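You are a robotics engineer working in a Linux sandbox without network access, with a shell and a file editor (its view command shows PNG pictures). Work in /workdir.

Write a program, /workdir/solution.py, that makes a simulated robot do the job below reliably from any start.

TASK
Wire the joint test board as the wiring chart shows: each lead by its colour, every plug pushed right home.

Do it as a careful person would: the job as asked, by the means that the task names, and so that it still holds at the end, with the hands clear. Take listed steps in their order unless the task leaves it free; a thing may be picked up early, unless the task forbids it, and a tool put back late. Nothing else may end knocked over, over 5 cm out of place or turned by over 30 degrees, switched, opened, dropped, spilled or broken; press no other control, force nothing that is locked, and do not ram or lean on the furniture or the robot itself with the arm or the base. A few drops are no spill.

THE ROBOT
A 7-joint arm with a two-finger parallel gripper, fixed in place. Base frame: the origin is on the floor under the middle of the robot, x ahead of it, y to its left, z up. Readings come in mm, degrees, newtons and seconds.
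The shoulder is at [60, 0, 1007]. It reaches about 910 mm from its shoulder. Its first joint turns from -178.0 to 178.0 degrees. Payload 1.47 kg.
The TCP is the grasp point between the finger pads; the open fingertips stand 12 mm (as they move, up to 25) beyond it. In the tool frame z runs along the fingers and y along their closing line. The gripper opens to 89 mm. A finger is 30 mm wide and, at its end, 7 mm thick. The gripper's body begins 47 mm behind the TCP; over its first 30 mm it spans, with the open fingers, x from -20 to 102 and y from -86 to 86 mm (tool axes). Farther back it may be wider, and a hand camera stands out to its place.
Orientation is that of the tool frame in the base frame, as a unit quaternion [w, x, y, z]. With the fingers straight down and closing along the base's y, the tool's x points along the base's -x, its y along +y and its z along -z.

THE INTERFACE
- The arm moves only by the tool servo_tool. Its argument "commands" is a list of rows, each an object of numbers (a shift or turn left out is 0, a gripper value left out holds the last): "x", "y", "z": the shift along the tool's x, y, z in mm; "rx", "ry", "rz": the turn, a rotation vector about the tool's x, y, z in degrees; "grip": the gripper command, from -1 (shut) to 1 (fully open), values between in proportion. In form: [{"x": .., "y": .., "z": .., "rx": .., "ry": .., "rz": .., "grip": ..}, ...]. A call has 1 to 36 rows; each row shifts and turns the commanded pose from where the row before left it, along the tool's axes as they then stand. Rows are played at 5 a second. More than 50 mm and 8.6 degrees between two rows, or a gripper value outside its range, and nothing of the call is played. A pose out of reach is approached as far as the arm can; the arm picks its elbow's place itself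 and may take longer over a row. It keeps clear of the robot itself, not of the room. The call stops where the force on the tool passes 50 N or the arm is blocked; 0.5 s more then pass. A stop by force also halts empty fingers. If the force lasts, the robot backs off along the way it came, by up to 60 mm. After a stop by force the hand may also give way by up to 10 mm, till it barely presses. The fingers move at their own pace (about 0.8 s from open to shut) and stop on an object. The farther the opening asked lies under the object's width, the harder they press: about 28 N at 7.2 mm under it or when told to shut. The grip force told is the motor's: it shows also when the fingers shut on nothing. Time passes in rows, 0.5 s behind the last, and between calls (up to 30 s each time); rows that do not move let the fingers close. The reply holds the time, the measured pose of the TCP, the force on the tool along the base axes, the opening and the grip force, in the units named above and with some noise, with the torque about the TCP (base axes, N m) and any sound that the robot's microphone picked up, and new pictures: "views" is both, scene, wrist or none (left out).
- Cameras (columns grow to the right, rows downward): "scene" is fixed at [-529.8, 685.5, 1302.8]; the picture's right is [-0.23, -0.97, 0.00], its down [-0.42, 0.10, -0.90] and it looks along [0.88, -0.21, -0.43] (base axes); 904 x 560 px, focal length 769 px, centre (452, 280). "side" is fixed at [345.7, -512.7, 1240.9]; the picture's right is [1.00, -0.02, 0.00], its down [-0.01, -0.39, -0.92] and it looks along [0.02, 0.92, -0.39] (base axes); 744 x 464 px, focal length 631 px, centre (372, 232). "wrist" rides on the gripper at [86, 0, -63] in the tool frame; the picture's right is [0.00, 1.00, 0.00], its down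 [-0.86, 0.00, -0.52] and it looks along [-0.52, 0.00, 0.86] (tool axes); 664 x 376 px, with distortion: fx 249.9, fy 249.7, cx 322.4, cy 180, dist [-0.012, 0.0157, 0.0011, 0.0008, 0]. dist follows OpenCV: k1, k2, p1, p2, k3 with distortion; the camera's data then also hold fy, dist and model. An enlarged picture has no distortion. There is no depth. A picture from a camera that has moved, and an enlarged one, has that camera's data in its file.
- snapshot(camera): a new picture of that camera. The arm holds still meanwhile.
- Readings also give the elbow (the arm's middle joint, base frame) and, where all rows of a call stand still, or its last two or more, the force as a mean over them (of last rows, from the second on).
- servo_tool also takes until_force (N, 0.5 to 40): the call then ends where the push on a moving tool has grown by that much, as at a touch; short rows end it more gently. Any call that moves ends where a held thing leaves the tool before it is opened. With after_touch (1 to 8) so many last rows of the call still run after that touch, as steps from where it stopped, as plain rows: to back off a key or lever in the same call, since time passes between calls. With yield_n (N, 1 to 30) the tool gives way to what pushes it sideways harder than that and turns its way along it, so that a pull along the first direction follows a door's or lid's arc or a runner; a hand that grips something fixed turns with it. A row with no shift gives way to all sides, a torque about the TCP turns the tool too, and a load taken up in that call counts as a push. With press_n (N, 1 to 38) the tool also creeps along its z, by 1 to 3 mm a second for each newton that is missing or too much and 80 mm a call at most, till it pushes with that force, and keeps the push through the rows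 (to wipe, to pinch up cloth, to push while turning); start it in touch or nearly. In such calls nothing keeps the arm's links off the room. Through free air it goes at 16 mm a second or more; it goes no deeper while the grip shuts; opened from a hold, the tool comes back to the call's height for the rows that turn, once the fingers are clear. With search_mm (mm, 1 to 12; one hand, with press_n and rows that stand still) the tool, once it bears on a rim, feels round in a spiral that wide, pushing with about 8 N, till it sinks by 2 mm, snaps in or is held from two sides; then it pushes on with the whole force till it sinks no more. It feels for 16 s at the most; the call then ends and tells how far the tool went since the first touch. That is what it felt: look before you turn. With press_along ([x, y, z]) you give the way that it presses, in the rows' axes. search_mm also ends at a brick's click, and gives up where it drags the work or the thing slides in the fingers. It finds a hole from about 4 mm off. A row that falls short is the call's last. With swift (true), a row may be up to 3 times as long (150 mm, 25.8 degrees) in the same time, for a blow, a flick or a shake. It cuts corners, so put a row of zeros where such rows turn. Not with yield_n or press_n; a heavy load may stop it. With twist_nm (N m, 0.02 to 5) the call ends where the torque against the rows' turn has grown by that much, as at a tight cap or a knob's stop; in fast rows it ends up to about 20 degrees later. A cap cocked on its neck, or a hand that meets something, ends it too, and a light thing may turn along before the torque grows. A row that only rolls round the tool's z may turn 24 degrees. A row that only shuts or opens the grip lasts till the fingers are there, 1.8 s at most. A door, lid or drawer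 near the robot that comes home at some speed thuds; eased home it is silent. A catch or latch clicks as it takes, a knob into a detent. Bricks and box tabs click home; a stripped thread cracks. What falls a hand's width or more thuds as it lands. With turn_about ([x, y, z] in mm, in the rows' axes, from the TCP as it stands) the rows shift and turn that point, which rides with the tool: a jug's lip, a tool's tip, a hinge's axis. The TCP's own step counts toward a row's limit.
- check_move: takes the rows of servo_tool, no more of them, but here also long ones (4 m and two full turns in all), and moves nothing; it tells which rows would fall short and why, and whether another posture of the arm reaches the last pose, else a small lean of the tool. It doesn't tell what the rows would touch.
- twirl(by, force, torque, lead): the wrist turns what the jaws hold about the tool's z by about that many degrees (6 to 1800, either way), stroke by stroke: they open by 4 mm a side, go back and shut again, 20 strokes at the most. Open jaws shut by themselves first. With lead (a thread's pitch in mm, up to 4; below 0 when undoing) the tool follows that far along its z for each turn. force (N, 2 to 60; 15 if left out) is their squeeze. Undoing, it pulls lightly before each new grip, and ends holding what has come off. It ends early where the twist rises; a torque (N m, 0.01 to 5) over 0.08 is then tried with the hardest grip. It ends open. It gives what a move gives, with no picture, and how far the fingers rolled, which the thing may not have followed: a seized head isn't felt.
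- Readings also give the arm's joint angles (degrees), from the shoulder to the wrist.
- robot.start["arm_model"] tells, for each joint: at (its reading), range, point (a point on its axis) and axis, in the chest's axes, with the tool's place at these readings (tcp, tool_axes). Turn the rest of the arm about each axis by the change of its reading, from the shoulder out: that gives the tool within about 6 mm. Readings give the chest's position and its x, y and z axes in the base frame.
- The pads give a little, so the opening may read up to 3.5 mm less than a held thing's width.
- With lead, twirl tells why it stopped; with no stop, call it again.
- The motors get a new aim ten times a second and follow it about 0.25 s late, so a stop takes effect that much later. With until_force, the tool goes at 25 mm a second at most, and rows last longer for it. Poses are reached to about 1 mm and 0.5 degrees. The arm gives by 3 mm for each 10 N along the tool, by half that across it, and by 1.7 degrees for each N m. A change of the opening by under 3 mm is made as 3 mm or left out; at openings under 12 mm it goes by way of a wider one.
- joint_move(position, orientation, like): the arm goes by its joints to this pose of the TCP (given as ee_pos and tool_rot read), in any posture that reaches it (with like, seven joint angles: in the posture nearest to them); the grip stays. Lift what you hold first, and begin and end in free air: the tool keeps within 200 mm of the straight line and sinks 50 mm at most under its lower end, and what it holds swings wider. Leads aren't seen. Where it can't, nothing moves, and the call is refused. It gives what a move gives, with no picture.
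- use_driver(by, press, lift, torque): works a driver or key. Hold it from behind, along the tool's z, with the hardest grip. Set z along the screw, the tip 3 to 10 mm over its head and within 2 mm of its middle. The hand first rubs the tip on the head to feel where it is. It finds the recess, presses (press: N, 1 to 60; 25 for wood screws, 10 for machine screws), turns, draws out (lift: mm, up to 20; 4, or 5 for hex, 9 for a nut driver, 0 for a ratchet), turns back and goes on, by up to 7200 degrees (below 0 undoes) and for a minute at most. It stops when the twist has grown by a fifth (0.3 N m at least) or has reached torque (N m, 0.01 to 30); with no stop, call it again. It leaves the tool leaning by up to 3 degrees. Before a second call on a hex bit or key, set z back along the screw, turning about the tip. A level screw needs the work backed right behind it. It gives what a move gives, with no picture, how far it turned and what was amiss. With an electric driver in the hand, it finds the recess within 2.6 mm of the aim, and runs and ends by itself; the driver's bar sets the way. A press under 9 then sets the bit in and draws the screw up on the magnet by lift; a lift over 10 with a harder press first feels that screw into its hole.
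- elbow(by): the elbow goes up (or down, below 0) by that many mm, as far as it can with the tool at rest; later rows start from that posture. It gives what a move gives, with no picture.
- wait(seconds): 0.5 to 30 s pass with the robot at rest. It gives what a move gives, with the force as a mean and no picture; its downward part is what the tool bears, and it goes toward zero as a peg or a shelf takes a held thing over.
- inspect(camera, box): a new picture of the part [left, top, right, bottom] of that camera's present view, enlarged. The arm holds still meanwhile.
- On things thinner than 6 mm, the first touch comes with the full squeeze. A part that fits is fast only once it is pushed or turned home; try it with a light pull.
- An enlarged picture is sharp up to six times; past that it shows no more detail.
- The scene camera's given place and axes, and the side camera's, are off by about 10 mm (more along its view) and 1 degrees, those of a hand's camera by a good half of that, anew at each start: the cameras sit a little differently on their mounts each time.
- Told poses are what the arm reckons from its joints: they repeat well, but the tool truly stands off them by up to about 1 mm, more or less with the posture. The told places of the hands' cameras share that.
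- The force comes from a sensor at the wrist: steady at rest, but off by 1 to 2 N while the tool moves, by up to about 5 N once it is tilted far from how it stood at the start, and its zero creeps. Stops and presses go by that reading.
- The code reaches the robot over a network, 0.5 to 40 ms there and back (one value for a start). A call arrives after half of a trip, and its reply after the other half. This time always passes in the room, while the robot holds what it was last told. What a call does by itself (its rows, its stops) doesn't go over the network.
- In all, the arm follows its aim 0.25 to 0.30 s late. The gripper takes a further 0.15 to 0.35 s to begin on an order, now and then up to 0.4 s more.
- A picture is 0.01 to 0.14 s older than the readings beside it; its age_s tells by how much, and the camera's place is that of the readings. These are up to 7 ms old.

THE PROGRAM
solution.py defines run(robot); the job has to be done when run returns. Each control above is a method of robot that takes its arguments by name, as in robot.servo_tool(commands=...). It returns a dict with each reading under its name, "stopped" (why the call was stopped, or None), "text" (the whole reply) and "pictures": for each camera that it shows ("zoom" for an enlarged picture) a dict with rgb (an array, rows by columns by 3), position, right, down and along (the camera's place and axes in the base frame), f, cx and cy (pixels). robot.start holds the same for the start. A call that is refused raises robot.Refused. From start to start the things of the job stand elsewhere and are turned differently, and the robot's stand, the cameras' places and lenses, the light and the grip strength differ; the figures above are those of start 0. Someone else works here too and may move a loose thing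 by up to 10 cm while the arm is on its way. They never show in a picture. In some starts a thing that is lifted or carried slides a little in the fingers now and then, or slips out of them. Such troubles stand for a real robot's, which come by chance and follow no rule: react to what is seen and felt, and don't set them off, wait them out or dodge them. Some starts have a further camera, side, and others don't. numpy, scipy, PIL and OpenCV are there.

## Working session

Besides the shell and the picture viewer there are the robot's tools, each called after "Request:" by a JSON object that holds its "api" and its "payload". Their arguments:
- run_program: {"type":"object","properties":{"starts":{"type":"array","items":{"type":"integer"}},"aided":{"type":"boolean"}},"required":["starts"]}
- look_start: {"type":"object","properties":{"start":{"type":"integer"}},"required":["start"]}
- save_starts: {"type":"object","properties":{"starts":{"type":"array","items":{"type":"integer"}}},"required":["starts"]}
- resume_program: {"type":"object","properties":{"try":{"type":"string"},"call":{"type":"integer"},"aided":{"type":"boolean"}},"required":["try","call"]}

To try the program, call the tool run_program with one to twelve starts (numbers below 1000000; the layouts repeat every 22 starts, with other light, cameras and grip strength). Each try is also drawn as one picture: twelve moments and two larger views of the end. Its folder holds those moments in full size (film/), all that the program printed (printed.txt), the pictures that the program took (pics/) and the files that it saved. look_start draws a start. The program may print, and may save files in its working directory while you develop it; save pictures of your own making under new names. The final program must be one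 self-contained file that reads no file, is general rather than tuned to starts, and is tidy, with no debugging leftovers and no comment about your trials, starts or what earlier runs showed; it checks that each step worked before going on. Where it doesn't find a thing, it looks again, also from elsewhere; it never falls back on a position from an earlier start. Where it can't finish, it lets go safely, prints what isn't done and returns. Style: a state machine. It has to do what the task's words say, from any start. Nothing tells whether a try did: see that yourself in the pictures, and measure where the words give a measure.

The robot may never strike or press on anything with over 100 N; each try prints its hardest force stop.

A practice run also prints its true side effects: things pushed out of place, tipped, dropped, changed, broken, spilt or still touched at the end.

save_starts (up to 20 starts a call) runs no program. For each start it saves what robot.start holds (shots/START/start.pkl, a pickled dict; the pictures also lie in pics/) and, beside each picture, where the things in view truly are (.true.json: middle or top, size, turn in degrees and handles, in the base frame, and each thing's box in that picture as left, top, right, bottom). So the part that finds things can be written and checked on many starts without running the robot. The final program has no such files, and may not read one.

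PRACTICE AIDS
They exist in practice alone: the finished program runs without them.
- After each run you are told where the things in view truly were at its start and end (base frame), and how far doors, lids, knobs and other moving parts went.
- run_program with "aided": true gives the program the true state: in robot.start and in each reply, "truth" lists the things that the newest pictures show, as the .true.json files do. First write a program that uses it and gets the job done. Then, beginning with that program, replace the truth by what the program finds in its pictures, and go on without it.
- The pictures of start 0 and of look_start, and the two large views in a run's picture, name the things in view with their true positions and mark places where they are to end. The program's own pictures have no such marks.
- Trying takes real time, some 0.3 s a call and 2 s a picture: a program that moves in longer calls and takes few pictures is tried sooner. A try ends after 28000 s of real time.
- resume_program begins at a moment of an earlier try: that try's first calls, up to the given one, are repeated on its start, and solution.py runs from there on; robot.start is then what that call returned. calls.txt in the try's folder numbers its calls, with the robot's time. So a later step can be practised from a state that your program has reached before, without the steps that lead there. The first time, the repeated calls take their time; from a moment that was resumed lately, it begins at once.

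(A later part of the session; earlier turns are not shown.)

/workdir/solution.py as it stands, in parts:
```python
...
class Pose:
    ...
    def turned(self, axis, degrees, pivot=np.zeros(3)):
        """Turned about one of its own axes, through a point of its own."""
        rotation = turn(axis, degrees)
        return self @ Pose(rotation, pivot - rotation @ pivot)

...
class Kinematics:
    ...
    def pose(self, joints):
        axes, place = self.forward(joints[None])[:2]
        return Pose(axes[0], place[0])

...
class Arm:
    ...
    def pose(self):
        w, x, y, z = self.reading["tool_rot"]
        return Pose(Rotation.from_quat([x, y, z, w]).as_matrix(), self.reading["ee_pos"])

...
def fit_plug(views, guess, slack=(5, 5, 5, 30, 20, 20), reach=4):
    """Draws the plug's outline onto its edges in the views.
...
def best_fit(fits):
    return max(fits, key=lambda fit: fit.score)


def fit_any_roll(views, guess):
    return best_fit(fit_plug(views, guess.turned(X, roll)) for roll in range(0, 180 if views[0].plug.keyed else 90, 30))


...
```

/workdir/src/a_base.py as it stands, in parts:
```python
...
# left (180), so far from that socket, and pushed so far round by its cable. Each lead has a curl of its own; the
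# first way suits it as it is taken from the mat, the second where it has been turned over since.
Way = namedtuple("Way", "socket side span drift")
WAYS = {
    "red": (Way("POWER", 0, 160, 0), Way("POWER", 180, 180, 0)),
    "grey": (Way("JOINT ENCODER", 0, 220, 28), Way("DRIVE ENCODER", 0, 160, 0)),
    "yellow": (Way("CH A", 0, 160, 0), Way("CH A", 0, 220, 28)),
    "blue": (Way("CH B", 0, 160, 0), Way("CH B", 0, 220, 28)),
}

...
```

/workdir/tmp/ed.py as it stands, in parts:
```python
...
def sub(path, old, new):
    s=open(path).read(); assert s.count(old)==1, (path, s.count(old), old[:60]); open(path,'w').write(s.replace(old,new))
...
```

```bash
cd /workdir; sed -n 1,330p src/d_job.py
```

```text
# ----------------------------------------------------------------------------------- the job

LEAN = 28  # the fingers' best lean over a plug's cable: the hand then clears the board's other plugs
ARCHES = 205  # how high the wired cables stand over the table
GIVE = 4  # how far the wrist tilts under the push that a plug takes
TAIL_DROP, TAIL_REACH = 325, 60  # how far below and ahead of the fingers a lifted lead's other plug hangs

Grasp = namedtuple("Grasp", "cost plug frame tool")  # the kind of plug as it is gripped, its pose and the tool's
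Seat = namedtuple("Seat", "plug pose")  # the kind of plug as it was gripped, and its pose in the board's frame


def grasp_of(plug, lean, depth):
    """The tool in a plug's frame. The fingers end just behind its front face, depth mm past its underside."""
    c, s = math.cos(math.radians(lean)), math.sin(math.radians(lean))
    return Pose(turn(Y, -lean), [3 + FINGER_HALF_WIDTH * c + FINGER_TIP * s, 0,
                                 plug.height / 2 - 0.7 + depth - FINGER_TIP * c - FINGER_HALF_WIDTH * s])


class Job:
    """The state machine: each state is a method that returns the next one."""

    def __init__(self, robot):
        self.robot = robot
        self.arm = Arm(robot)
        self.board = self.table = None
        self.seated = {}  # socket: Seat
        self.tries = Counter()
        self.colour = self.socket = None  # the lead at work, and the socket that it goes to next
        self.sources = {}  # colour: the tool's pose where that lead was first taken
        self.expected = None  # where its loose plug should lie
        self.spots = []  # resting places that have been tried for that plug
        self.misses = []  # grasps of it that came to nothing
        self.views, self.others = [], []  # the views of the plug found, and the poses of those beside it
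        self.grasp = None
        self.plug = self.held = None  # the kind of plug in the fingers, and its pose in the tool's frame
        self.target = None  # its pose when it is home
        self.presses = 0  # how often it has failed to go home

    def run(self):
        state = self.survey
        try:
            while state:
                state = state()
        except self.robot.Refused as refusal:
            print(f"The robot refused an order: {refusal}")
            self.let_go()
            self.finish()

    # Helpers

    @property
    def anchor(self):
        """The socket that already holds the lead's other plug, if any."""
        return next((name for name in self.seated if WIRING[name] == self.colour), None)

    @property
    def way(self):
        """The Way for the lead at work: each is given two goes in turn."""
        return WAYS[self.colour][self.tries["unplug", self.colour] // 2 % 2]

    @property
    def ahead(self):
        """The level direction in which the fingers point at the socket."""
        return unit(self.over(0).axes[:, 2] * (1, 1, 0))

    @property
    def under_hand(self):
        return np.r_[self.arm.pose.place[:2], self.table.top]

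    def holding(self):
        return abs(self.arm.width - self.plug.width) < 2.5

    def mark_obstacles(self, loose=()):
        self.table.set_plugs([self.board @ seat.pose for seat in self.seated.values()] + list(loose))

    def travel(self, goal, then=None, height=ARCHES):
        top = self.table.top if self.table else self.arm.kinematics.shoulder[2] - SHOULDER_OVER_TABLE
        return self.arm.travel(goal, top + height, then)

    def viewpoint(self, target, axes, height, back=0, side=0):
        """The tool's pose that puts the camera that far over, behind and beside the target."""
        across = axes[:, 1]
        camera = target + height * UP + side * across - back * np.cross(UP, across)
        return Pose(axes, camera - axes @ self.arm.mount.place)

    def look_down(self, target, height, sides, span=None):
        """Views of the target from places side by side above it."""
        bearing, options = self.arm.kinematics.bearing(target), []
        for swing, tilt in itertools.product((0, 25, -25, 55, -55), (20, 8, 34, 48)):
            back = height * math.tan(math.radians(tilt - 20))
            poses = [self.viewpoint(target, attitude(bearing + swing, tilt), height, back, side) for side in sides]
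            options.append((self.arm.strain(*poses) + abs(tilt - 20) / 4 + abs(swing) / 10, poses))
            if options[-1][0] < 8:
                break
        poses = sorted(min(options, key=lambda option: option[0])[1],
                       key=lambda pose: np.linalg.norm(pose.place - self.arm.pose.place))
        views = [self.arm.look(target, span) for pose in poses if self.travel(pose)]
        for view in views if self.table else ():
            self.table.update(view)
        return views

    def let_go(self):
        """Eases any push, opens the fingers and draws them out from under the cable."""
        arm, self.held = self.arm, None
        if arm.reading["wrist_force"][2] > 14:
            arm.pull_up(4)
        arm.grip(OPENING)
        ends = [arm.pose.backed(distance).shifted(distance / 5 * UP) for distance in (100, 80, 60, 45)]
        arm.move(next(filter(arm.suits, ends), ends[-1]), step=16)

    def feel_height(self, board):
        """The table's height, by a light touch on the board; None if that is not felt where it should be."""
        arm = self.arm
        touch = board @ Pose(attitude(90, 0), BARE_SPOT + FINGER_TIP * UP)
        if not self.travel(touch.shifted(12 * UP), height=0):
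            return None
        arm.move(touch.shifted(-9 * UP), step=1.2, until_force=5)
        stopped, rise = arm.reading["stopped"], arm.pose.place[2] + 1.6 - touch.place[2]  # the arm gives a little
        arm.move(touch.shifted(50 * UP), step=15)
        return board.place[2] + rise if stopped and abs(rise) < 7 else None

    def plan_insertion(self, plug, held, tail=None):
        """The best way round for a plug, held so, to stand in its socket: (cost, the plug's pose) or None.

        The hand is to stay off the tail, the place of the lead's other plug.
        """
        swings = range(-75, 76, 15) if not plug.keyed else (0,) if plug == PLUGS[plug.colour] else (-90, 90)
        socket, options = np.array(SOCKETS[self.socket]), []
        for swing in swings:
            target = self.board @ Pose(attitude(90 + swing, 90), socket)
            tool = target @ held.inverse()
            heights = self.table.height_over(tool.outer(HAND))
            room = heights[HAND[:, 2] < 0].min()
            cost = 0.08 * abs(swing) + max(15 - room, 0)
            if not (self.anchor or plug.keyed):  # twisted to the left, the cable topples over and drags its end along
                cost += 0.2 * max(swing, 0)
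            if tail is not None:
                apart = wrap(swing - 90 - azimuth_of(self.board.inner(tail) - socket))
                cost += 0.3 * max(55 - abs(apart), 0)
            if heights[HAND[:, 2] >= 0].min() > 0 and room > -3:
                options.append((cost, target, tool))
        best = None
        for cost, target, tool in sorted(options, key=lambda option: option[0]):
            if best and cost > best[0]:
                break
            strain = self.arm.strain(tool, tool.shifted(60 * UP))
            if strain < MOST_STRAIN and not (best and cost + strain > best[0]):
                best = cost + strain, target
        return best

    def plan_grasp(self, pose, like=None, loose=True):
        """The best Grasp of a plug that is free, within reach and lets it be plugged in, or None.

        A loose plug may be taken askew or off centre: the closing fingers set it straight.
        """
        options, whole = [], PLUGS[self.colour]
        rolls, offsets = ((0, -10, 10, -20, 20, -30, 30), (0, -5, 5)) if loose else ([0], [0])
        body = corners((0, BODY_LENGTH, -whole.width / 2, whole.width / 2, -whole.height / 2, whole.height / 2))
        underside = pose.outer(np.r_[body, [-whole.pin * X]])[:, 2].min()  # it may lie on something unseen
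        for face, roll in itertools.product(range(0, 360, 90), rolls):
            frame = pose.turned(X, face + roll)
            plug = sideways(whole) if face % 180 else whole
            if frame.axes[2, 2] > 0.3:
                continue
            for lean, depth in itertools.product((LEAN, 24, 20, 16, 11, 5, 34), (6, 4.5, 3, 1.5, 0, -1.5, -3)):
                tool = frame @ grasp_of(plug, lean, depth)
                cost = (roll ** 2 / 28 + 20 * abs(frame.axes[2, 1]) + 0.8 * abs(lean - LEAN) + 0.7 * (6 - depth)
                        + 4 * max(-depth, 0) + 8 * (plug != whole) + (tool.angle_to(like) / 4 if like else 0)
                        + sum(12 for miss in self.misses if miss.tool.angle_to(tool) < 7))
                options += [(cost + 2 * abs(offset), plug, lean, frame, tool.shifted(offset * tool.axes[:, 1]))
                            for offset in offsets]
        best, reached, insertions = None, set(), {}
        for cost, plug, lean, frame, tool in sorted(options, key=lambda option: option[0]):
            if best and cost > best.cost - 3:
                break
            if ((id(frame), lean) in reached or self.table.clearance(tool) < 0
                    or tool.outer(HAND)[:, 2].min() < underside - 1.5):
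                continue
            reached.add((id(frame), lean))
            strain = self.arm.strain(tool, tool.backed(50))
            if strain < MOST_STRAIN and (plug, lean) not in insertions:
                insertions[plug, lean] = self.plan_insertion(plug, grasp_of(plug, lean, 1.5).inverse())
            if strain < MOST_STRAIN and insertions[plug, lean]:
                cost += (strain + insertions[plug, lean][0]) / 3
                if not (best and cost > best.cost):
                    best = Grasp(cost, plug, frame, tool)
        return best

    def resting_place(self):
        """A place for the lead's other plug: bare, off the board, within reach and out of the hand's way."""
        table, cramp, (_, side, span, drift) = self.table, self.table.cramp(), self.way
        socket = self.board.outer(np.multiply(SOCKETS[self.socket], (1, 1, 0)))
        plan = self.plan_insertion(self.plug, self.held)
        hand = wrap(plan[1].azimuth + 180 - table.yaw) if plan else -90
        options = []
        for bearing in range(side - 68, side + 33, 4):
            outward = heading(table.yaw + bearing)
            pick = Pose(attitude(table.yaw + bearing + 180, 12), socket + (span - 40) * outward + 30 * UP)
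            cost = (0.15 * abs(bearing + drift - side) + 0.4 * max(55 - abs(wrap(bearing - hand)), 0)
                    + min(self.arm.strain(pick), 60) / 2)
            slide = socket + turn(UP, drift * np.array([0.4, 0.7, 1])) @ (span * outward)
            if drift and not table.at(table.mat, slide).any():  # only the mat stops it from sliding far round
                cost += 20
            for farther in (0, 15, 30, 45):
                spot = socket + (span + farther) * outward
                tried = sum(max(30 - np.linalg.norm(spot - other), 0) for other in self.spots[-3:])
                room = table.at(cramp, spot) + 0.5 * table.at(cramp, spot - 25 * outward)
                options.append((cost + room + 0.4 * farther + 0.5 * tried, spot))
        return min(options, key=lambda option: option[0])[1]

    def is_loose(self, fit):
        """Whether a plug that was seen may be the lead's loose one."""
        place = self.board.inner(fit.pose.outer(MIDDLE))
        misses = sum(np.linalg.norm(miss.frame.place - fit.pose.place) < 10 for miss in self.misses)
        return (misses < (3 if fit.score > 0.72 else 1)
                and all(np.linalg.norm((place - SOCKETS[name]) * (1, 1, 0.3)) > 20 for name in self.seated)
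                and not (self.anchor and np.linalg.norm(place - SOCKETS[self.anchor]) > 370))

    def is_wrong_end(self, plug, other):
        """Whether the lead is better taken by the other of two loose plugs."""
        if self.expected is None:
            return 0 < PLUGS[self.colour].first * (other.place - plug.place) @ self.board.axes[:, 0] < 80
        return np.linalg.norm(other.place - self.expected) < np.linalg.norm(plug.place - self.expected)

    def look_closer(self):
        """Plans the grasp anew with a view from here. Tells whether the plug is still there to be taken."""
        plug, frame = PLUGS[self.colour], self.grasp.frame
        guess = frame if self.grasp.plug == plug else frame.turned(X, 90)
        view = PlugView(self.arm.look(guess.outer(MIDDLE), 120), plug, self.board)
        fit = fit_any_roll(self.views + [view], guess)
        shifted = fit_nearby(view, fit.pose)
        if shifted.score > max(fit.scores[-1] + 0.15, 0.65):
            self.views, fit = [], shifted
        self.views.append(view)
        grasp = fit.scores[-1] > 0.45 and self.plan_grasp(fit.pose, self.grasp.tool)
        self.grasp = grasp or self.grasp
        return bool(grasp)

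    def sight_socket(self):
        """Sets the target right by the socket plates that show near it."""
        view, shifts = self.arm.look(self.target.place), []
        for name, pixel in find_plates(view, self.board, SOCKETS.keys() - self.seated.keys(), 5).items():
            socket = self.board.outer(SOCKETS[name])
            if np.linalg.norm(socket - self.target.place) < 130:
                shifts.append(view.on_level(pixel, socket[2]) - socket)
        if shifts:
            self.target = self.target.shifted(np.median(shifts, 0))

    def over(self, height):
        """The tool's pose that holds the plug's tip so high over its socket, leaning against the wrist's give."""
        plug = self.target.turned(Y, -GIVE / 2, -self.plug.pin * X)
        return plug.shifted((self.plug.pin + height) * UP) @ self.held.inverse()

    def press_home(self):
        """Feels for the hole and pushes; if the plug jams well inside, rights it under a harder push."""
        arm = self.arm
        if arm.press_down(23, search_mm=4):
            return True
        if not self.holding() or arm.pose.place[2] > self.over(-self.plug.pin / 2).place[2]:
            return False
        lean = Rotation.from_matrix((self.over(0).inverse() @ arm.pose).axes).as_rotvec(degrees=True)[1]
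        return arm.press_down(30, -lean - GIVE / 4, turn_about=self.held.place.tolist())

    def is_fast(self):
        """Whether the plug in the fingers stays in its socket under a light pull."""
        height = self.arm.pose.place[2]
        self.arm.pull_up(4)
        self.arm.pull_up(5)
        return self.arm.pose.place[2] < height + 1.2

    def take_seated(self, name):
        """Takes hold of the plug in that socket. Tells whether there is one; None if it can't be reached."""
        seat = self.seated.pop(name)
        self.mark_obstacles()
        self.seated[name], self.colour, self.socket, self.misses = seat, seat.plug.colour, name, []
        pose = (self.board @ seat.pose).turned(X, 0 if seat.plug == PLUGS[self.colour] else 90)
        grasp = self.plan_grasp(pose, loose=False)
        self.arm.grip(OPENING)
        if not (grasp and self.travel(grasp.tool.backed(50), grasp.tool)):
            return None
        if not self.arm.move(grasp.tool, step=6, until_force=10):
            self.let_go()
            return None
        self.arm.grip(0)
        self.plug, self.held = grasp.plug, grasp.tool.inverse() @ grasp.frame
        return self.holding()

    # States

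    def survey(self):
        """Finds the board and measures it, and with it the wrist camera's mounting."""
        self.tries["survey"] += 1
        if self.tries["survey"] > 4:
            return self.finish
        arm, shoulder = self.arm, self.arm.kinematics.shoulder
        guess = spot_board(View(self.robot.snapshot(camera="scene")["pictures"]["scene"]), shoulder)
        places = [pose.place for pose in (guess, self.board) if pose]
        places += [shoulder + 540 * heading(bearing) - SHOULDER_OVER_TABLE * UP for bearing in (60, 10, 110, -40)]
        arm.grip(0)
        for place in places:
            views = self.look_down(place, 400, [0], 750)
            board = views and spot_board(views[0], shoulder)
            if board:
                break
        else:
            return self.survey
        middle = board.outer([0, 0, 45])
        bearing = arm.kinematics.bearing(middle)
        for swing, tilt, back, side in ((-35, 15, -20, -60), (-10, 45, 150, -50), (15, 38, 90, 110), (40, 22, 10, 40)):
            if self.travel(arm.eased(self.viewpoint(middle, attitude(bearing + swing, tilt), 290, back, side))):
                views.append(arm.look(middle, 420))
        free = [name for name in SOCKETS if name not in self.seated]
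        known_error = arm.mount_error if self.board else None
        for reach in (13, 5, 2):
            sightings = [(view, find_plates(view, board, free, reach)) for view in views[1:]]
            if sum(len(plates) for _, plates in sightings) < 5:
                return self.choose if self.board else self.survey
            board, error, misfit = fit_board(board, sightings, known_error)
        if misfit > 0.7:
            return self.survey
        height = self.table.top if self.table else self.feel_height(board)
        if height is not None:
            board = board.shifted((height - board.place[2]) * UP)
            board, error, _ = fit_board(board, sightings, known_error, height_slack=0.1)
        arm.mount_error, arm.gain, self.board, self.table = error, views[0].gain, board, Table(board)
        views[0].pose = views[0].told @ error
        self.table.update(views[0])
        return self.map_table
```

```bash
cd /workdir; sed -n 331,800p src/d_job.py
```

```text
    def map_table(self):
        """Looks on both sides of the board, for free room and for the mat that the leads lie on."""
        for local in ((-260, 0, 0), (280, -60, 0)):
            self.look_down(self.board.outer(local), 400, [0])
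        return self.choose

    def choose(self):
        """Takes up the next socket that lacks its plug."""
        self.tries["survey"] = self.presses = 0
        for name, colour in WIRING.items():
            if name not in self.seated and self.tries[colour] < 22:
                if colour != self.colour:
                    self.expected, self.spots, self.misses = None, [], []
                self.colour = colour
                self.socket = name if self.anchor else self.way.socket
                self.tries[colour] += 1
                return self.find
        return self.check

    def find(self):
        """Looks for a loose plug of the lead, first where it should be and then farther afield."""
        if self.anchor and len(self.misses) >= 3:
            return self.unplug
        places = [] if self.expected is None else [(self.expected, 460)]
        if self.anchor:
            socket = np.array(SOCKETS[self.anchor]) * (1, 1, 0)
            shifts = (170, 90, 0), (90, -90, 0), (-110, -90, 0), (-110, 90, 0)
            places += [(self.board.outer(socket + shift), 540) for shift in shifts]
        else:
            mat = self.table.mat_middle()
            places += [] if mat is None else [(mat - 40 * self.board.axes[:, 1], 520)]
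            places += [(self.board.outer(local), 540)
                       for local in ((220, -110, 0), (0, -90, 0), (480, -60, 0), (260, 90, 0), (0, 90, 0))]
        for place, span in places:
            plug = PLUGS[self.colour]
            self.views = [PlugView(view, plug, self.board) for view in self.look_down(place, 320, (-110, 110), span)]
            fits = find_plugs(self.views, self.table, place, span) if len(self.views) == 2 else []
            fits, options = [fit for fit in fits if self.is_loose(fit)], []
            for fit in fits:
                others = [other.pose for other in fits if other is not fit and other.score > 0.7]
                self.mark_obstacles(others)
                grasp = self.plan_grasp(fit.pose)
                if grasp:
                    wrong_end = any(self.is_wrong_end(fit.pose, other) for other in others)
                    options.append((grasp.cost + 150 * max(0.8 - fit.score, 0) + 25 * wrong_end, grasp, others))
            if options:
                _, self.grasp, self.others = min(options, key=lambda option: option[0])
                self.expected = self.grasp.frame.place
                return self.pick
            if self.anchor and any(fit.score > 0.75 for fit in fits):
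                break
        if self.anchor:
            return self.unplug
        self.tries[self.colour] += 3
        self.expected, self.misses = None, []
        return self.choose

    def pick(self):
        """Comes close, makes sure of how the plug lies now and takes it."""
        arm = self.arm
        self.mark_obstacles(self.others)
        arm.grip(OPENING)
        ready = self.travel(self.grasp.tool.backed(50), self.grasp.tool) and self.look_closer()
        for _ in range(3):
            before = self.grasp.tool
            if ready and before.angle_to(arm.pose) > 15:
                ready = arm.move(arm.pose.shifted(20 * UP)) and self.travel(before.backed(50), before, 30)
            ready = ready and arm.move(before.backed(18), step=12) and self.look_closer()
            if not ready or np.linalg.norm(before.place - self.grasp.tool.place) < 7:
                break
        else:
            ready = False
        if ready and arm.move(self.grasp.tool.backed(14), self.grasp.tool, step=5, until_force=10):
            arm.grip(0)
            self.plug, frame = self.grasp.plug, self.grasp.frame
            if abs(arm.width - self.plug.height) < abs(arm.width - self.plug.width):
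                self.plug = sideways(self.plug)
            if abs(arm.width - self.plug.width) < 1:
                self.held = arm.pose.inverse() @ frame
                self.held.place[1] = 0
                self.sources.setdefault(self.colour, arm.pose)
                return self.carry if self.anchor else self.lay_tail
        self.misses.append(self.grasp)
        self.let_go()
        return self.choose

    def lay_tail(self):
        """Lifts the lead by its first plug till the other one hangs free, and lays that down near the socket."""
        arm, table, start, span = self.arm, self.table, self.arm.pose, self.way.span
        spot = self.resting_place()
        self.spots.append(spot)
        offset = (spot - self.board.outer(SOCKETS[self.socket])) * (1, 1, 0)
        inward = -unit(offset)
        # Held as it will be plugged in, the cable stays untwisted; but a flat plug is to tip onto its broad side.
        plan = not self.plug.keyed and self.plan_insertion(self.plug, self.held, spot)
        bearing = arm.kinematics.bearing(spot)
        azimuth = bearing + np.clip(wrap((plan[1].azimuth if plan else azimuth_of(-inward)) - bearing), -125, 125)
        below = spot - TAIL_REACH * heading(azimuth)
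        above, *arc = (arm.eased(Pose(attitude(azimuth, tilt), below + distance * inward + height * UP))
                       for tilt, distance, height in ((0, 0, TAIL_DROP + 55), (0, 0, TAIL_DROP),
                                                      (7, 0.7 * span - 60, 0.7 * span + 150), (15, span - 45, 190)))
        high = Pose(attitude(start.azimuth, 0), np.r_[start.place[:2], table.top + TAIL_DROP + 55])
        stages = [([start.shifted(30 * UP), arm.eased(high.shifted(30 * self.board.axes[:, 1]))],
                   dict(step=5, until_force=15)),
                  ([above], dict(step=26, ease=12)), (arc, dict(step=12, ease=8))]
        for poses, options in stages:
            arm.move(*poses, **options)
            if not self.holding():
                return self.dropped
            if arm.reading["stopped"]:
                return self.put_back
        self.expected, self.misses = spot - offset + turn(UP, self.way.drift) @ offset, []
        return self.carry

    def carry(self):
        """Turns the plug upright and brings it to its socket; a second plug from the hand's side, off its cable."""
        arm = self.arm
        if self.anchor:
            arm.move(arm.pose.shifted(35 * UP), step=10)
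        self.mark_obstacles()
        tail = None if self.anchor else self.expected
        plan = self.holding() and self.plan_insertion(self.plug, self.held, tail)
        there = False
        if plan:
            self.target = plan[1]
            stops = [self.over(50).shifted(-back * self.ahead) for back in ((60, 30, 0) if self.anchor else (0,))]
            stop = next((stop for stop in stops if arm.strain(stop) < MOST_STRAIN), stops[-1])
            there = self.travel(stop, self.over(0), 105)
        if not self.holding():
            return self.dropped
        if not there:
            return self.put_back
        self.sight_socket()
        return self.insert

    def insert(self):
        """Sees how the plug sits in the fingers, sets it upright over the socket and presses it home."""
        arm, aside = self.arm, 26 * self.plug.keyed * self.board.axes[:, 0]  # a flat pin shows best over a plain top
        arm.move(self.over(20).shifted(aside), step=5, until_force=10)
        guess = arm.pose @ self.held
        seen = fit_held(PlugView(arm.look(guess.outer(MIDDLE), 76), self.plug, self.board, held=True), guess)
        if seen:
            self.held = arm.pose.inverse() @ seen
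        path = [self.over(12), self.over(3)]
        if self.presses:  # a cable may lie on the socket: the pin sweeps it away
            sweep = turn(UP, (0, 0, 90, -90)[self.presses]) @ self.ahead
            path = [self.over(height).shifted(by * sweep) for height, by in ((14, -15), (2, -15), (2, 12), (2, 0))]
        fits = (seen or not self.presses) and self.holding() and self.table.clearance(self.over(-self.plug.pin)) > -4
        if fits and arm.move(*path, step=4, until_force=10) and self.press_home() and self.is_fast():
            self.seated[self.socket] = Seat(self.plug, self.board.inverse() @ self.target)
            self.misses = []
            self.let_go()
            return self.choose
        arm.move(arm.pose.shifted(35 * UP), step=3)
        self.presses += 1
        if not self.holding():
            return self.dropped
        return self.carry if fits and self.presses < 4 else self.put_back

    def put_back(self):
        """Takes the plug back to where it was picked up and lays it down, to begin anew."""
        arm, place = self.arm, self.grasp.tool if self.anchor else self.sources.get(self.colour, self.grasp.tool)
        self.travel(place.shifted(60 * UP), place, 105)
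        arm.move(arm.pose.shifted(-max(self.table.clearance(arm.pose) - 1, 0) * UP), step=4, until_force=4)
        self.expected = self.under_hand
        self.misses.append(self.grasp)
        self.let_go()
        return self.survey

    def dropped(self):
        """The plug has slipped out of the fingers: it is to be looked for under them."""
        self.expected, self.misses = self.under_hand, []
        self.let_go()
        return self.choose

    def unplug(self):
        """The lead's loose plug can't be had where it lies: draws the other one again, to lay it down anew."""
        arm, name = self.arm, self.anchor
        taken = self.take_seated(name)
        if taken is None:
            return self.choose
        drawn = arm.pose.shifted(30 * UP)
        if taken and not (arm.move(drawn, step=1.2) or arm.move(drawn, step=1.2)):
            self.let_go()
            return self.choose
        del self.seated[name]
        self.tries["unplug", self.colour] += 1
        self.socket = self.way.socket
        if not self.holding():
            return self.dropped
        self.travel(arm.eased(Pose(attitude(arm.pose.azimuth, 10), arm.pose.place + 50 * UP)), height=105)
        return self.lay_tail

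    def check(self):
        """Looks at the finished board, and tries each plug that isn't seen to be home."""
        self.tries["check"] += 1
        if self.tries["check"] > 3 or not self.seated:
            return self.finish
        views = self.look_down(self.board.outer([0, 0, 60]), 290, (-130, 130), 480)
        for name, seat in list(self.seated.items()):
            if self.tries[name] or looks_home(views, seat, self.board):
                continue
            self.tries[name] += 1
            taken = self.take_seated(name)
            if taken is None:
                continue
            if taken and self.is_fast():
                self.let_go()
                return self.check
            del self.seated[name]
            self.tries[name] = 0
            return self.carry if taken else self.dropped
        return self.finish

    def finish(self):
        """Takes the hand clear and tells what isn't done."""
        if self.table:
            self.travel(self.arm.eased(Pose(self.arm.pose.axes, self.under_hand + (ARCHES + 120) * UP)))
        for name, colour in WIRING.items():
            if name not in self.seated:
                print(f"Not done: no {colour} plug is home in {name}.")


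def run(robot):
    Job(robot).run()
```

```bash
cd /workdir; cat src/dev_log.py src/dev_fault.py; cat tmp/fault.json; cat tmp/ed.py tmp/sm.py tmp/t40.py tmp/t52.py tmp/smoke.py; ls runs | tail -30
```

```text
# ---- DEV logging
import pickle, time, builtins, traceback
_F = open('dbg.txt', 'a')
def log(*a): builtins.print(*a, file=_F, flush=True)
_P = open('views.pkl', 'ab')
np.set_printoptions(precision=1, suppress=True, linewidth=200)
JOB = None
def _extra(r): return [l[:110] for l in r['text'].split('\n') if l.split(':')[0] not in ('time_s','ee_pos','tool_rot','wrist_force','wrist_torque','width','grip_force','joint angles','elbow','chest position','chest axes',"joints allow a turn about the tool's z of",'mean force')]
def _truth(colour=None):
    return [t for t in JOB.arm.reading.get('truth', []) if t['name'].endswith(' plug') and (colour is None or t['name'] == colour + ' plug')]
def _b(p): return (JOB.board.inner(p) if JOB.board else np.array(p)).round().astype(int).tolist()
def _tl(): return [(_b(t['centre']), t.get('yaw'), t.get('tilt')) for t in _truth(JOB.colour)] if JOB.colour else ''
NCALL = [0]
class _Robot:
    def __init__(s, r): s._r = r; s.start = r.start; s.Refused = r.Refused
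    def __getattr__(s, name):
        f = getattr(s._r, name)
        def g(**k):
            NCALL[0] += 1
            try: d = f(**k)
            except s.Refused as e:
                log('    #%d REFUSED' % NCALL[0], name, str(e)[:200], np.round(k.get('like', []))); raise
            if name in ('inspect', 'snapshot', 'wait'): return d
            JOB.arm.reading = d
            tag = {'joint_move': 'leg', 'servo_tool': 'press' if 'press_n' in k else 'grip' if list(k.get('commands', [{}])[0]) == ['grip'] else 'move'}.get(name, name)
            J = np.round(d['joint angles']).astype(int); p = JOB.arm.pose
            off = ' OFF%d' % np.abs(J - k['like']).max() if 'like' in k and np.abs(J - k['like']).max() > 25 else ''
            log('    #%d' % NCALL[0], tag + off, d['time_s'], _b(d['ee_pos']), 'az%.0f t%.0f' % (wrap(p.azimuth - (JOB.table.yaw if JOB.table else 0)), np.degrees(np.arcsin(p.axes[2, 0]))), 'J', J.tolist(), 'F%.0f' % np.linalg.norm(d['wrist_force']), 'w', d['width'], _extra(d) or '', _tl())
            return d
        return g
_look = Arm.look
NPIC = [0]
def look(self, target=None, span=None):
    v = _look(self, target, span)
    raw = np.clip(np.rint(v.rgb / v.gain), 0, 255).astype(np.uint8)
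    pz = lambda p: None if p is None else (p.axes, p.place)
    pickle.dump(dict(n=NPIC[0], state=JOB.state_name, colour=JOB.colour, socket=JOB.socket, png=cv2.imencode('.png', raw)[1], told=pz(v.told), f=v.focal, centre=v.centre, gain=v.gain,
        err=pz(self.mount_error), tool=pz(self.pose), width=self.width, truth=_truth(), target=target, span=span, board=pz(JOB.board), held=pz(JOB.held), plug=pz(JOB.grasp and JOB.grasp.frame), kind=JOB.plug and tuple(JOB.plug),
        seated={k: (tuple(p.plug), pz(p.pose)) for k, p in JOB.seated.items()}, time=self.reading['time_s']), _P); _P.flush()
    log('    look', NPIC[0], span); NPIC[0] += 1
    return v
Arm.look = look
def _pl(p):
    q = JOB.board.inverse() @ p
    return '%s az%.0f lean%.0f roll%.0f' % (_b(p.outer([11, 0, 0])), azimuth_of(q.axes[:, 0]), np.degrees(np.arcsin(np.clip(q.axes[2, 0], -1, 1))), np.degrees(np.arctan2(q.axes[2, 1], -q.axes[2, 2])))
def _th(h): return np.degrees(np.arcsin(-h.axes[2, 0]))
def _spy(name, show, owner=None):
    f = getattr(owner, name) if owner else globals()[name]
    def g(*a, **k):
        r = f(*a, **k); log('   >', name, show(r, *a)); return r
    setattr(owner, name, g) if owner else globals().__setitem__(name, g)
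_spy('find_plugs', lambda r, *a: ['%.2f %s' % (f.score, _pl(f.pose)) for f in r])
_spy('fit_nearby', lambda r, v, g: 'alone %.2f %s | joint %s' % (r.score, _pl(r.pose), _pl(g)))
_spy('fit_held', lambda r, v, g: 'UNSEEN' if r is None else '%.2f theta %.0f from %.0f' % (fit_plug([v], r, (.1,) * 6, .9).score, _th(JOB.arm.pose.inverse() @ r), _th(JOB.arm.pose.inverse() @ g)) + ' tip moved %s' % (JOB.arm.pose.inner(r.outer([-12, 0, 0])) - JOB.arm.pose.inner(g.outer([-12, 0, 0]))))
_spy('is_fast', lambda r, j: r, Job)
_spy('looks_home', lambda r, v, s, b: '%s %s' % (s.plug.colour, r))
_spy('plan_grasp', lambda r, *a: r and 'cost %.0f w%d %s theta %.0f depth %.1f' % (r.cost, r.plug.width, _pl(r.frame), _th(r.tool.inverse() @ r.frame), (r.frame.inner(r.tool.outer([15, 0, 25]))[2] - r.plug.height / 2 + .7)), Job)
_spy('look_closer', lambda r, j: '%s views %d' % (r, len(j.views)), Job)
_spy('sight_socket', lambda r, j: 'shift %s swing %.0f' % (j.board.inner(j.target.place) - SOCKETS[j.socket], wrap(j.target.azimuth - j.table.yaw - 90)), Job)
_move = Arm.move
def move(self, *p, **k):
    r = _move(self, *p, **k)
    if k.get('ease') == 12 and SWING and 'truth' in self.reading:
        for _ in range(5):
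            self.wait(0.7); log('    swing', self.reading['time_s'], _tl())
    return r
Arm.move = move
SWING, LIMIT = False, 1500
_spy('feel_height', lambda r, j, b: '%s seen %.1f' % (r, b.place[2]), Job)
_spy('resting_place', lambda r, *a: _b(r), Job)
def run(robot):
    global JOB
    self = JOB = Job(_Robot(robot))
    state = self.survey; trace = []
    if 'RESUME' in globals(): state = RESUME(self)
    while state and self.arm.reading['time_s'] < LIMIT:
        self.state_name = state.__name__
        t = time.process_time()
        log('##', state.__name__, self.colour, self.socket, self.arm.reading['time_s'])
        try: nxt = state()
        except Exception:
            log(traceback.format_exc()); builtins.print('CRASH', traceback.format_exc()[-160:]); return
        if time.process_time() - t > 5: log('  cpu %.1f' % (time.process_time() - t))
        if state.__name__ == 'survey' and self.board: log('board', self.board.place, round(self.table.yaw, 2), 'err', self.arm.mount_error.place, Rotation.from_matrix(self.arm.mount_error.axes).as_rotvec(degrees=True))
        if state.__name__ == 'map_table': cv2.imwrite('map.png', (np.dstack([self.table.bare, self.table.mat, self.table.blocks > 0]) * 255).astype(np.uint8).transpose(1, 0, 2)[::-1])
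        if state.__name__ in ('put_back', 'swap_ends', 'dropped', 'unplug', 'survey') or state.__name__ in ('pick', 'check') and nxt.__name__ == 'choose': trace.append('%s:%s@%.0f' % (state.__name__, self.colour, self.arm.reading['time_s']))
        state = nxt
        if 'RESUME' in globals() and STOP(self, state): break
    builtins.print('t', self.arm.reading['time_s'], *trace)


# ---- DEV fault injection: scenario by layout, from /workdir/tmp/fault.json
import json
_run0 = run
def run(robot):
    global LIMIT
    LIMIT = 2600
    d = [np.linalg.norm(np.subtract(pickle.load(open('/workdir/shots/%d/start.pkl' % i, 'rb'))['joint angles'], robot.start['joint angles'])) + np.linalg.norm(np.subtract(pickle.load(open('/workdir/shots/%d/start.pkl' % i, 'rb'))['ee_pos'], robot.start['ee_pos'])) for i in range(22)]
    S = json.load(open('/workdir/tmp/fault.json')).get(str(int(np.argmin(d))), '').split(); done = set()
    log('FAULTS', int(np.argmin(d)), round(min(d), 1), S)
    for c in PLUGS:
        if 'wrong:' + c in S: PLUGS[c] = PLUGS[c]._replace(first=-PLUGS[c].first)
    def due(kind, j):
        key = '%s:%s%d' % (kind, j.colour, 2 if j.anchor else 1)
        if key in S and key not in done: done.add(key); log('   FAULT', key); return True
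    ins, lay, car = Job.insert, Job.lay_tail, Job.carry
    def insert(j):
        if due('back', j): return j.put_back
        if due('drop', j): j.arm.grip(24); j.arm.wait(1); j.arm.grip(0)
        return ins(j)
    mv = Arm.move
    def move(a, *p, **k):
        r = mv(a, *p, **k)
        if JOB.state_name == 'lay_tail' and (k.get('step') == 5 and due('lift', JOB) or k.get('ease') == 12 and due('high', JOB)): a.grip(24); a.wait(1); a.grip(0)
        if JOB.state_name == 'carry' and k.get('step') == 10 and due('lift', JOB): a.grip(24); a.wait(1); a.grip(0)
        return r
    Job.insert, Arm.move = insert, move
    _run0(robot)
{"3": "wrong:grey", "5": "back:red1 back:grey1 back:yellow1 back:blue1", "2": "back:red2 back:grey2 back:yellow2 back:blue2",
 "7": "lift:red1 high:grey1 lift:yellow2 drop:blue1", "9": "drop:red2 drop:grey1 high:yellow1 drop:blue2", "14": "wrong:grey wrong:yellow back:blue1"}
A,B,C,D,L=['/workdir/src/'+f for f in ('a_base.py','b_table.py','c_plugs.py','d_job.py','dev_log.py')]
def sub(path, old, new):
    s=open(path).read(); assert s.count(old)==1, (path, s.count(old), old[:60]); open(path,'w').write(s.replace(old,new))
def span(path, a, b, new):
    s=open(path).read(); i=s.index(a); j=s.index(b,i) if b else len(s); open(path,'w').write(s[:i]+new+s[j:])
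import re,sys
# one line per carry: sm.py RUN [T0 T1]
for r in sys.argv[1].split(','):
    t0,t1=(map(float,sys.argv[2:4]) if len(sys.argv)>3 else (0,1e9)); out=[]; t=0; print('==',r)
    def flush():
        global out
        if out and t0<=t<=t1: print(' '.join(out)[:330])
        out=[]
    last=''
    for l in open(f'/workdir/runs/{r}/dbg.txt'):
        l=l.strip().replace(', ',',')
        if l.startswith('## '):
            p=l.split(); st=p[1]
            if st in('find','check'): flush(); t=float(p[-1]); out=['%.0f %s %s'%(t,p[2][:3],'CHECK' if st=='check' else p[3][:4]+(p[4] if p[3]=='CH' else ''))]
            if st in('put_back','set_down','dropped','unplug','survey','fetch'): out.append(st.upper())
            if st=='carry' and any('spot' in o for o in out):
                m=re.findall(r'\(\[(-?\d+),(-?\d+),(-?\d+)\],[^,]*,(\d+)\)',last)
                if m: out.append('land(%s,%s,%s)t%s'%min(m,key=lambda x:int(x[2])))
        elif l.startswith('> find_plugs'): out.append('F['+';'.join(re.sub(r' az.* lean(-?\d+).*',r'L\1',x) for x in re.findall(r"'(.*?)'",l)[:2])+']')
        elif l.startswith('> plan_grasp'): g='None' if 'None' in l else re.sub(r'.*cost (\d+) w(\d+).*theta (\d+) depth (\S+)',r'c\1 th\3 d\4',l)
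        elif l.startswith('> look_closer'): out.append('+'+l[-1] if 'True' in l else 'LOST('+g+')')
        elif l.startswith('> resting_place'): out.append('spot'+l.split()[-1].replace(',0]',']'))
        elif l.startswith('> sight_socket'): out.append('S:'+re.sub(r' +',' ',l[15:]).replace('shift ','').replace(' 0. ]',']').replace('swing ','sw'))
        elif l.startswith('> fit_held'): out.append('H'+re.sub(r'> fit_held (\S+) theta (\S+).*',r'\1/\2',l))
        elif l.startswith('> looks_home') and 'False' in l: out.append('doubt:'+l.split()[2])
        elif l.startswith('#'):
            last=l
            if ' press ' in l: out.append('SNAP' if 'snap' in l else 'nosnap')
            elif 'REFUSED' in l: out.append('REF')
            elif 'force on the tool passed' in l: out.append('FORCE')
            elif 'out of reach' in l: out.append('short')
            elif 'heard' in l: out.append('<'+re.search(r"heard: ([^']*)",l).group(1)+'>')
            if ' grip ' in l and out and out[-1][0]=='+': out.append('(%s w%s)'%(g,re.search(r' w (\S+)',l).group(1)))
    flush()
import sys,pickle,numpy as np,glob,os,cv2
from vw import load
G={}; exec(''.join(open('/workdir/src/'+f).read() for f in('a_base.py','b_table.py','c_plugs.py','d_job.py')),G); globals().update(G)
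np.set_printoptions(precision=0,suppress=True,linewidth=200)
def view(d):
    rgb=cv2.imdecode(d['png'],1)
    ax,pl=d['told']; pic=dict(rgb=rgb,right=ax[:,0],down=ax[:,1],along=ax[:,2],position=pl,f=d['f'],cx=d['centre'][0],cy=d['centre'][1])
    v=View(pic,Pose(*d['err']),d['gain']); tool=Pose(*d['tool'])
    v.clear[v.cover([tool.outer(corners(b)) for b in finger_boxes(d['width'])])]=0
    return v
def job(run,upto):
    L=load(run)
    class R: start=pickle.load(open('/workdir/shots/%d/start.pkl'%(int(run.split('start')[1])%22),'rb'))
    j=Job(R); j.board=Pose(*L[-1]['board']); j.table=Table(j.board)
    for d in L:
        if d['state'] in('map_table','find') or d['n']==0: j.table.update(view(d) if d['n'] else view({**d,'err':L[-1]['err'],'gain':L[-1]['gain']}))
        if upto(d): break
    j.seated={k:Seat(Plug(*p[:8]),Pose(*q)) for k,(p,q) in d['seated'].items()}; j.colour,j.socket=d['colour'],d['socket']; j.mark_obstacles()
    return j,d
if __name__=='__main__':
  for run in sys.argv[1:]:
    j,d=job(run,lambda d:d['state']=='carry' and d['colour']=='grey'); j.plug=PLUGS['grey']; j.held=Pose(*d['held'])
    t=j.table; cr=t.cramp(); so=j.board.outer([0,50,0]); print(run,'yaw %.0f'%t.yaw, j.board.inner(j.resting_place()))
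    B=range(-44,25,8); print('   b',np.array(B))
    print('   strain',np.array([j.arm.strain(Pose(attitude(t.yaw+b+180,12),so+180*heading(t.yaw+b)+30*UP)) for b in B]))
    print('   room',np.array([t.at(cr,so+220*heading(t.yaw+b))+.5*t.at(cr,so+195*heading(t.yaw+b)) for b in B]), 'mat',np.array([t.at(t.mat,so+220*heading(t.yaw+b)) for b in B])*1)
from t40 import *
for run in sys.argv[1:]:
    L=load(run); a=[d['n'] for d in L if d['state']=='find' and d['colour']=='grey'][0]
    j,d=job(run,lambda d:d['n']==a+1); plug=PLUGS['grey']
    vs=[PlugView(view(L[i]),plug,j.board) for i in (a,a+1)]
    for f in find_plugs(vs,j.table,d['target'],d['span']):
        out=[]
        for roll in range(0,180,30):
            g=fit_plug(vs,f.pose.turned(X,roll)); q=j.board.inverse()@g.pose
            out.append((round(np.degrees(np.arctan2(q.axes[2,1],-q.axes[2,2])))%180,g.score,np.degrees(np.arcsin(q.axes[2,0]))))
        print(run[-8:],j.board.inner(f.pose.outer(MIDDLE)),' '.join('r%d:%.2f(L%.0f)'%o for o in sorted(out)))
import sys,os,random; sys.argv=sys.argv[:1]+['q']+sys.argv[1:1]; N=int(os.environ.get('N',0)); random.seed(int(os.environ.get('SEED',0)))
from fake import *
os.chdir('/tmp'); open('dbg.txt','w'); open('views.pkl','w')
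G={}; src=open('/workdir/solution.py').read(); exec(src,G)
R=Fake(N); pic=R.start['pictures']['wrist']; T=truths(N); R.state=''
mount=R.p.inverse()@View(pic).pose
def inspect(camera,box):
    assert box[2]>box[0] and box[3]>box[1] and min(box)>=0,box
    c=R.p@mount; return {'pictures':{'zoom':dict(pic,position=c.place,right=c.axes[:,0],down=c.axes[:,1],along=c.axes[:,2])}}
R.inspect=inspect; r0=R.reply
def reply(text=''):
    if 'snap' in text and random.random()<0.3: text=''
    if R.inhand and random.random()<0.01: R.inhand=0; R.w=0 if R.w<20 else R.w
    return dict(r0(text),wrist_force=[0,0,0])
R.reply=reply
b=spot_board(View(R.start['pictures']['scene']),R.k.shoulder).shifted(heading(45)*25); GP=G['Pose']; b=GP(b.axes,b.place)
def over(name,f):
    g=G[name]
    def h(*a,**k): return f(g(*a,**k),*a)
    G[name]=h
over('spot_board',lambda r,*a:b)
over('find_plates',lambda r,v,bd,names,reach:{n:v.project(b.outer(SOCKETS[n])) for n in names} if random.random()<0.9 else {})
def fp(r,views,table,place,span):
    job=G['JOB']; table.bare[:]=b.outer(table.cells)@heading(45)>b.place@heading(45)-195
    if random.random()<0.35: return []
    if job.anchor:
        sp=job.spots[-1] if job.spots else b.outer([0,-150,0])
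        p=GP(attitude(azimuth_of(b.outer(SOCKETS[job.anchor])-sp),20),sp+UP*16); return [G['Fit'](.9,p,[.9,.9])]
    return [G['Fit'](.9,GP(*(lambda p:(p.axes,p.place))(tpose(t,10))),[.9,.9]) for t in T if t['name']==job.colour+' plug'][:2]
over('find_plugs',fp)
def far(r,v,g): R.inhand=G['JOB'].grasp.plug.width if G['JOB'].grasp else 0; return G['Fit'](.9,g,[.9])
over('fit_any_roll',far); over('fit_held',lambda r,v,g:g if random.random()<0.8 else None); over('looks_home',lambda r,*a:random.random()<0.8)
G['run'](R)
023_start81
023_start88
024_start78
025_start78
026_start78
027_start78
028_start78
029_start78
030_start78
031_start78
032_start78
033_start78
034_start100
034_start102
034_start110
034_start126
034_start67
034_start70
034_start71
034_start73
034_start74
034_start76
034_start77
034_start91
035_start14
035_start2
035_start3
035_start5
035_start7
035_start9
```

```bash
cd /workdir/tmp; python3 t52.py 034_start100 034_start102 034_start110 034_start126 034_start67 034_start70 034_start91 2>&1 | tail -20
```

```text
start100 [260.  28.  16.] r38:0.78(L-4) r64:0.86(L-4) r107:0.91(L0) r108:0.91(L0) r169:0.92(L2) r178:0.92(L1)
start100 [304.  48.  17.] r0:0.85(L1) r8:0.85(L0) r40:0.76(L-4) r71:0.84(L-4) r115:0.86(L-1) r115:0.86(L-1)
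start102 [288. -92.  15.] r3:0.92(L0) r4:0.92(L0) r68:0.85(L-4) r110:0.91(L-0) r111:0.91(L-0) r174:0.91(L1)
start102 [240. -89.  16.] r2:0.87(L2) r58:0.83(L-4) r104:0.87(L1) r105:0.87(L1) r162:0.90(L2) r173:0.87(L2)
start110 [ 213. -171.   16.] r1:0.86(L2) r2:0.86(L2) r63:0.85(L-4) r108:0.85(L1) r108:0.85(L1) r170:0.85(L2)
start110 [ 170. -150.   17.] r9:0.83(L2) r59:0.75(L-3) r102:0.80(L2) r105:0.80(L2) r158:0.84(L2) r172:0.81(L1)
start126 [ 208. -177.   17.] r0:0.87(L1) r1:0.87(L1) r63:0.81(L-5) r108:0.87(L0) r108:0.87(L0) r171:0.86(L2)
start126 [ 165. -158.   20.] r61:0.76(L-14) r98:0.83(L-13) r98:0.83(L-13) r160:0.81(L-12) r176:0.83(L-12) r177:0.82(L-12)
start126 [ 160. -168.   23.] r39:0.59(L9) r53:0.59(L7) r96:0.51(L5) r134:0.53(L14) r135:0.54(L13) r170:0.53(L8)
_start67 [ 273. -151.   16.] r1:0.89(L1) r1:0.89(L1) r67:0.87(L-4) r109:0.89(L0) r109:0.89(L0) r175:0.89(L1)
_start67 [ 224. -155.   16.] r42:0.83(L-4) r57:0.86(L-4) r102:0.84(L1) r103:0.84(L1) r163:0.88(L3) r165:0.87(L2)
_start70 [280.  55.  16.] r2:0.96(L-1) r2:0.96(L-1) r9:0.96(L-2) r79:0.93(L-4) r115:0.96(L-2) r115:0.96(L-2)
_start70 [234.  39.  17.] r61:0.91(L-5) r66:0.90(L-4) r105:0.88(L-0) r106:0.88(L-0) r161:0.87(L-1) r173:0.88(L1)
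_start91 [288. -41.  16.] r0:0.92(L-0) r1:0.92(L-0) r69:0.87(L-5) r108:0.92(L-1) r108:0.92(L-0) r176:0.92(L0)
_start91 [241. -35.  19.] r42:0.84(L-5) r56:0.85(L-5) r100:0.85(L-13) r100:0.85(L-13) r166:0.85(L-13) r174:0.84(L-13)
```

```bash
cd /workdir/tmp; cat > e60.py <<'EOF'
from ed import *
sub(A,'''    "yellow": (Way("CH A", 0, 160, 0), Way("CH A", 0, 220, 28)),
    "blue": (Way("CH B", 0, 160, 0), Way("CH B", 0, 220, 28)),
''','''    "yellow": (Way("CH A", 0, 160, 0),),
    "blue": (Way("CH B", 0, 160, 0),),
''')
sub(A,'''# first way suits it as it is taken from the mat, the second where it has been turned over since.''','''# first way suits it as it is taken from the mat, a second one where it has been turned over since.''')
sub(D,'''        return WAYS[self.colour][self.tries["unplug", self.colour] // 2 % 2]
''','''        ways = WAYS[self.colour]
        return ways[self.tries["unplug", self.colour] // 2 % len(ways)]
''')
sub(D,'25 * wrong_end','100 * wrong_end')
sub(C,'''    return best_fit(fit_plug(views, guess.turned(X, roll)) for roll in range(0, 180 if views[0].plug.keyed else 90, 30))
''','''    """Of the rolls that fit about alike, the one that lays a face level, and rather a broad face."""
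    def merit(fit):
        _, across, through = np.abs(fit.pose.axes[2])
        return fit.score - across * (0.02 + 0.12 * through)

    rolls = range(0, 180 if views[0].plug.keyed else 90, 30)
    return max((fit_plug(views, guess.turned(X, roll)) for roll in rolls), key=merit)
''')
EOF
python3 e60.py; cd ..; ./mk.sh; awk 'length>120{print FILENAME": "FNR}' solution.py; python3 -m pyflakes solution.py 2>&1 | head; ./mk.sh dev_log.py; cd tmp; SEED=1 N=1 python3 smoke.py; SEED=2 N=7 python3 smoke.py
```

```text
python3.13: No module named pyflakes
t 719.8000000000106 survey:None@27 put_back:red@121 survey:red@137 put_back:grey@380 survey:grey@399 dropped:yellow@543
t 707.0000000000132 survey:None@27 put_back:red@196 survey:red@213 put_back:yellow@450 survey:yellow@466 dropped:yellow@507
```

```bash
cd /workdir; ./mk.sh dev_log.py dev_fault.py
```

```text
(no output)
```

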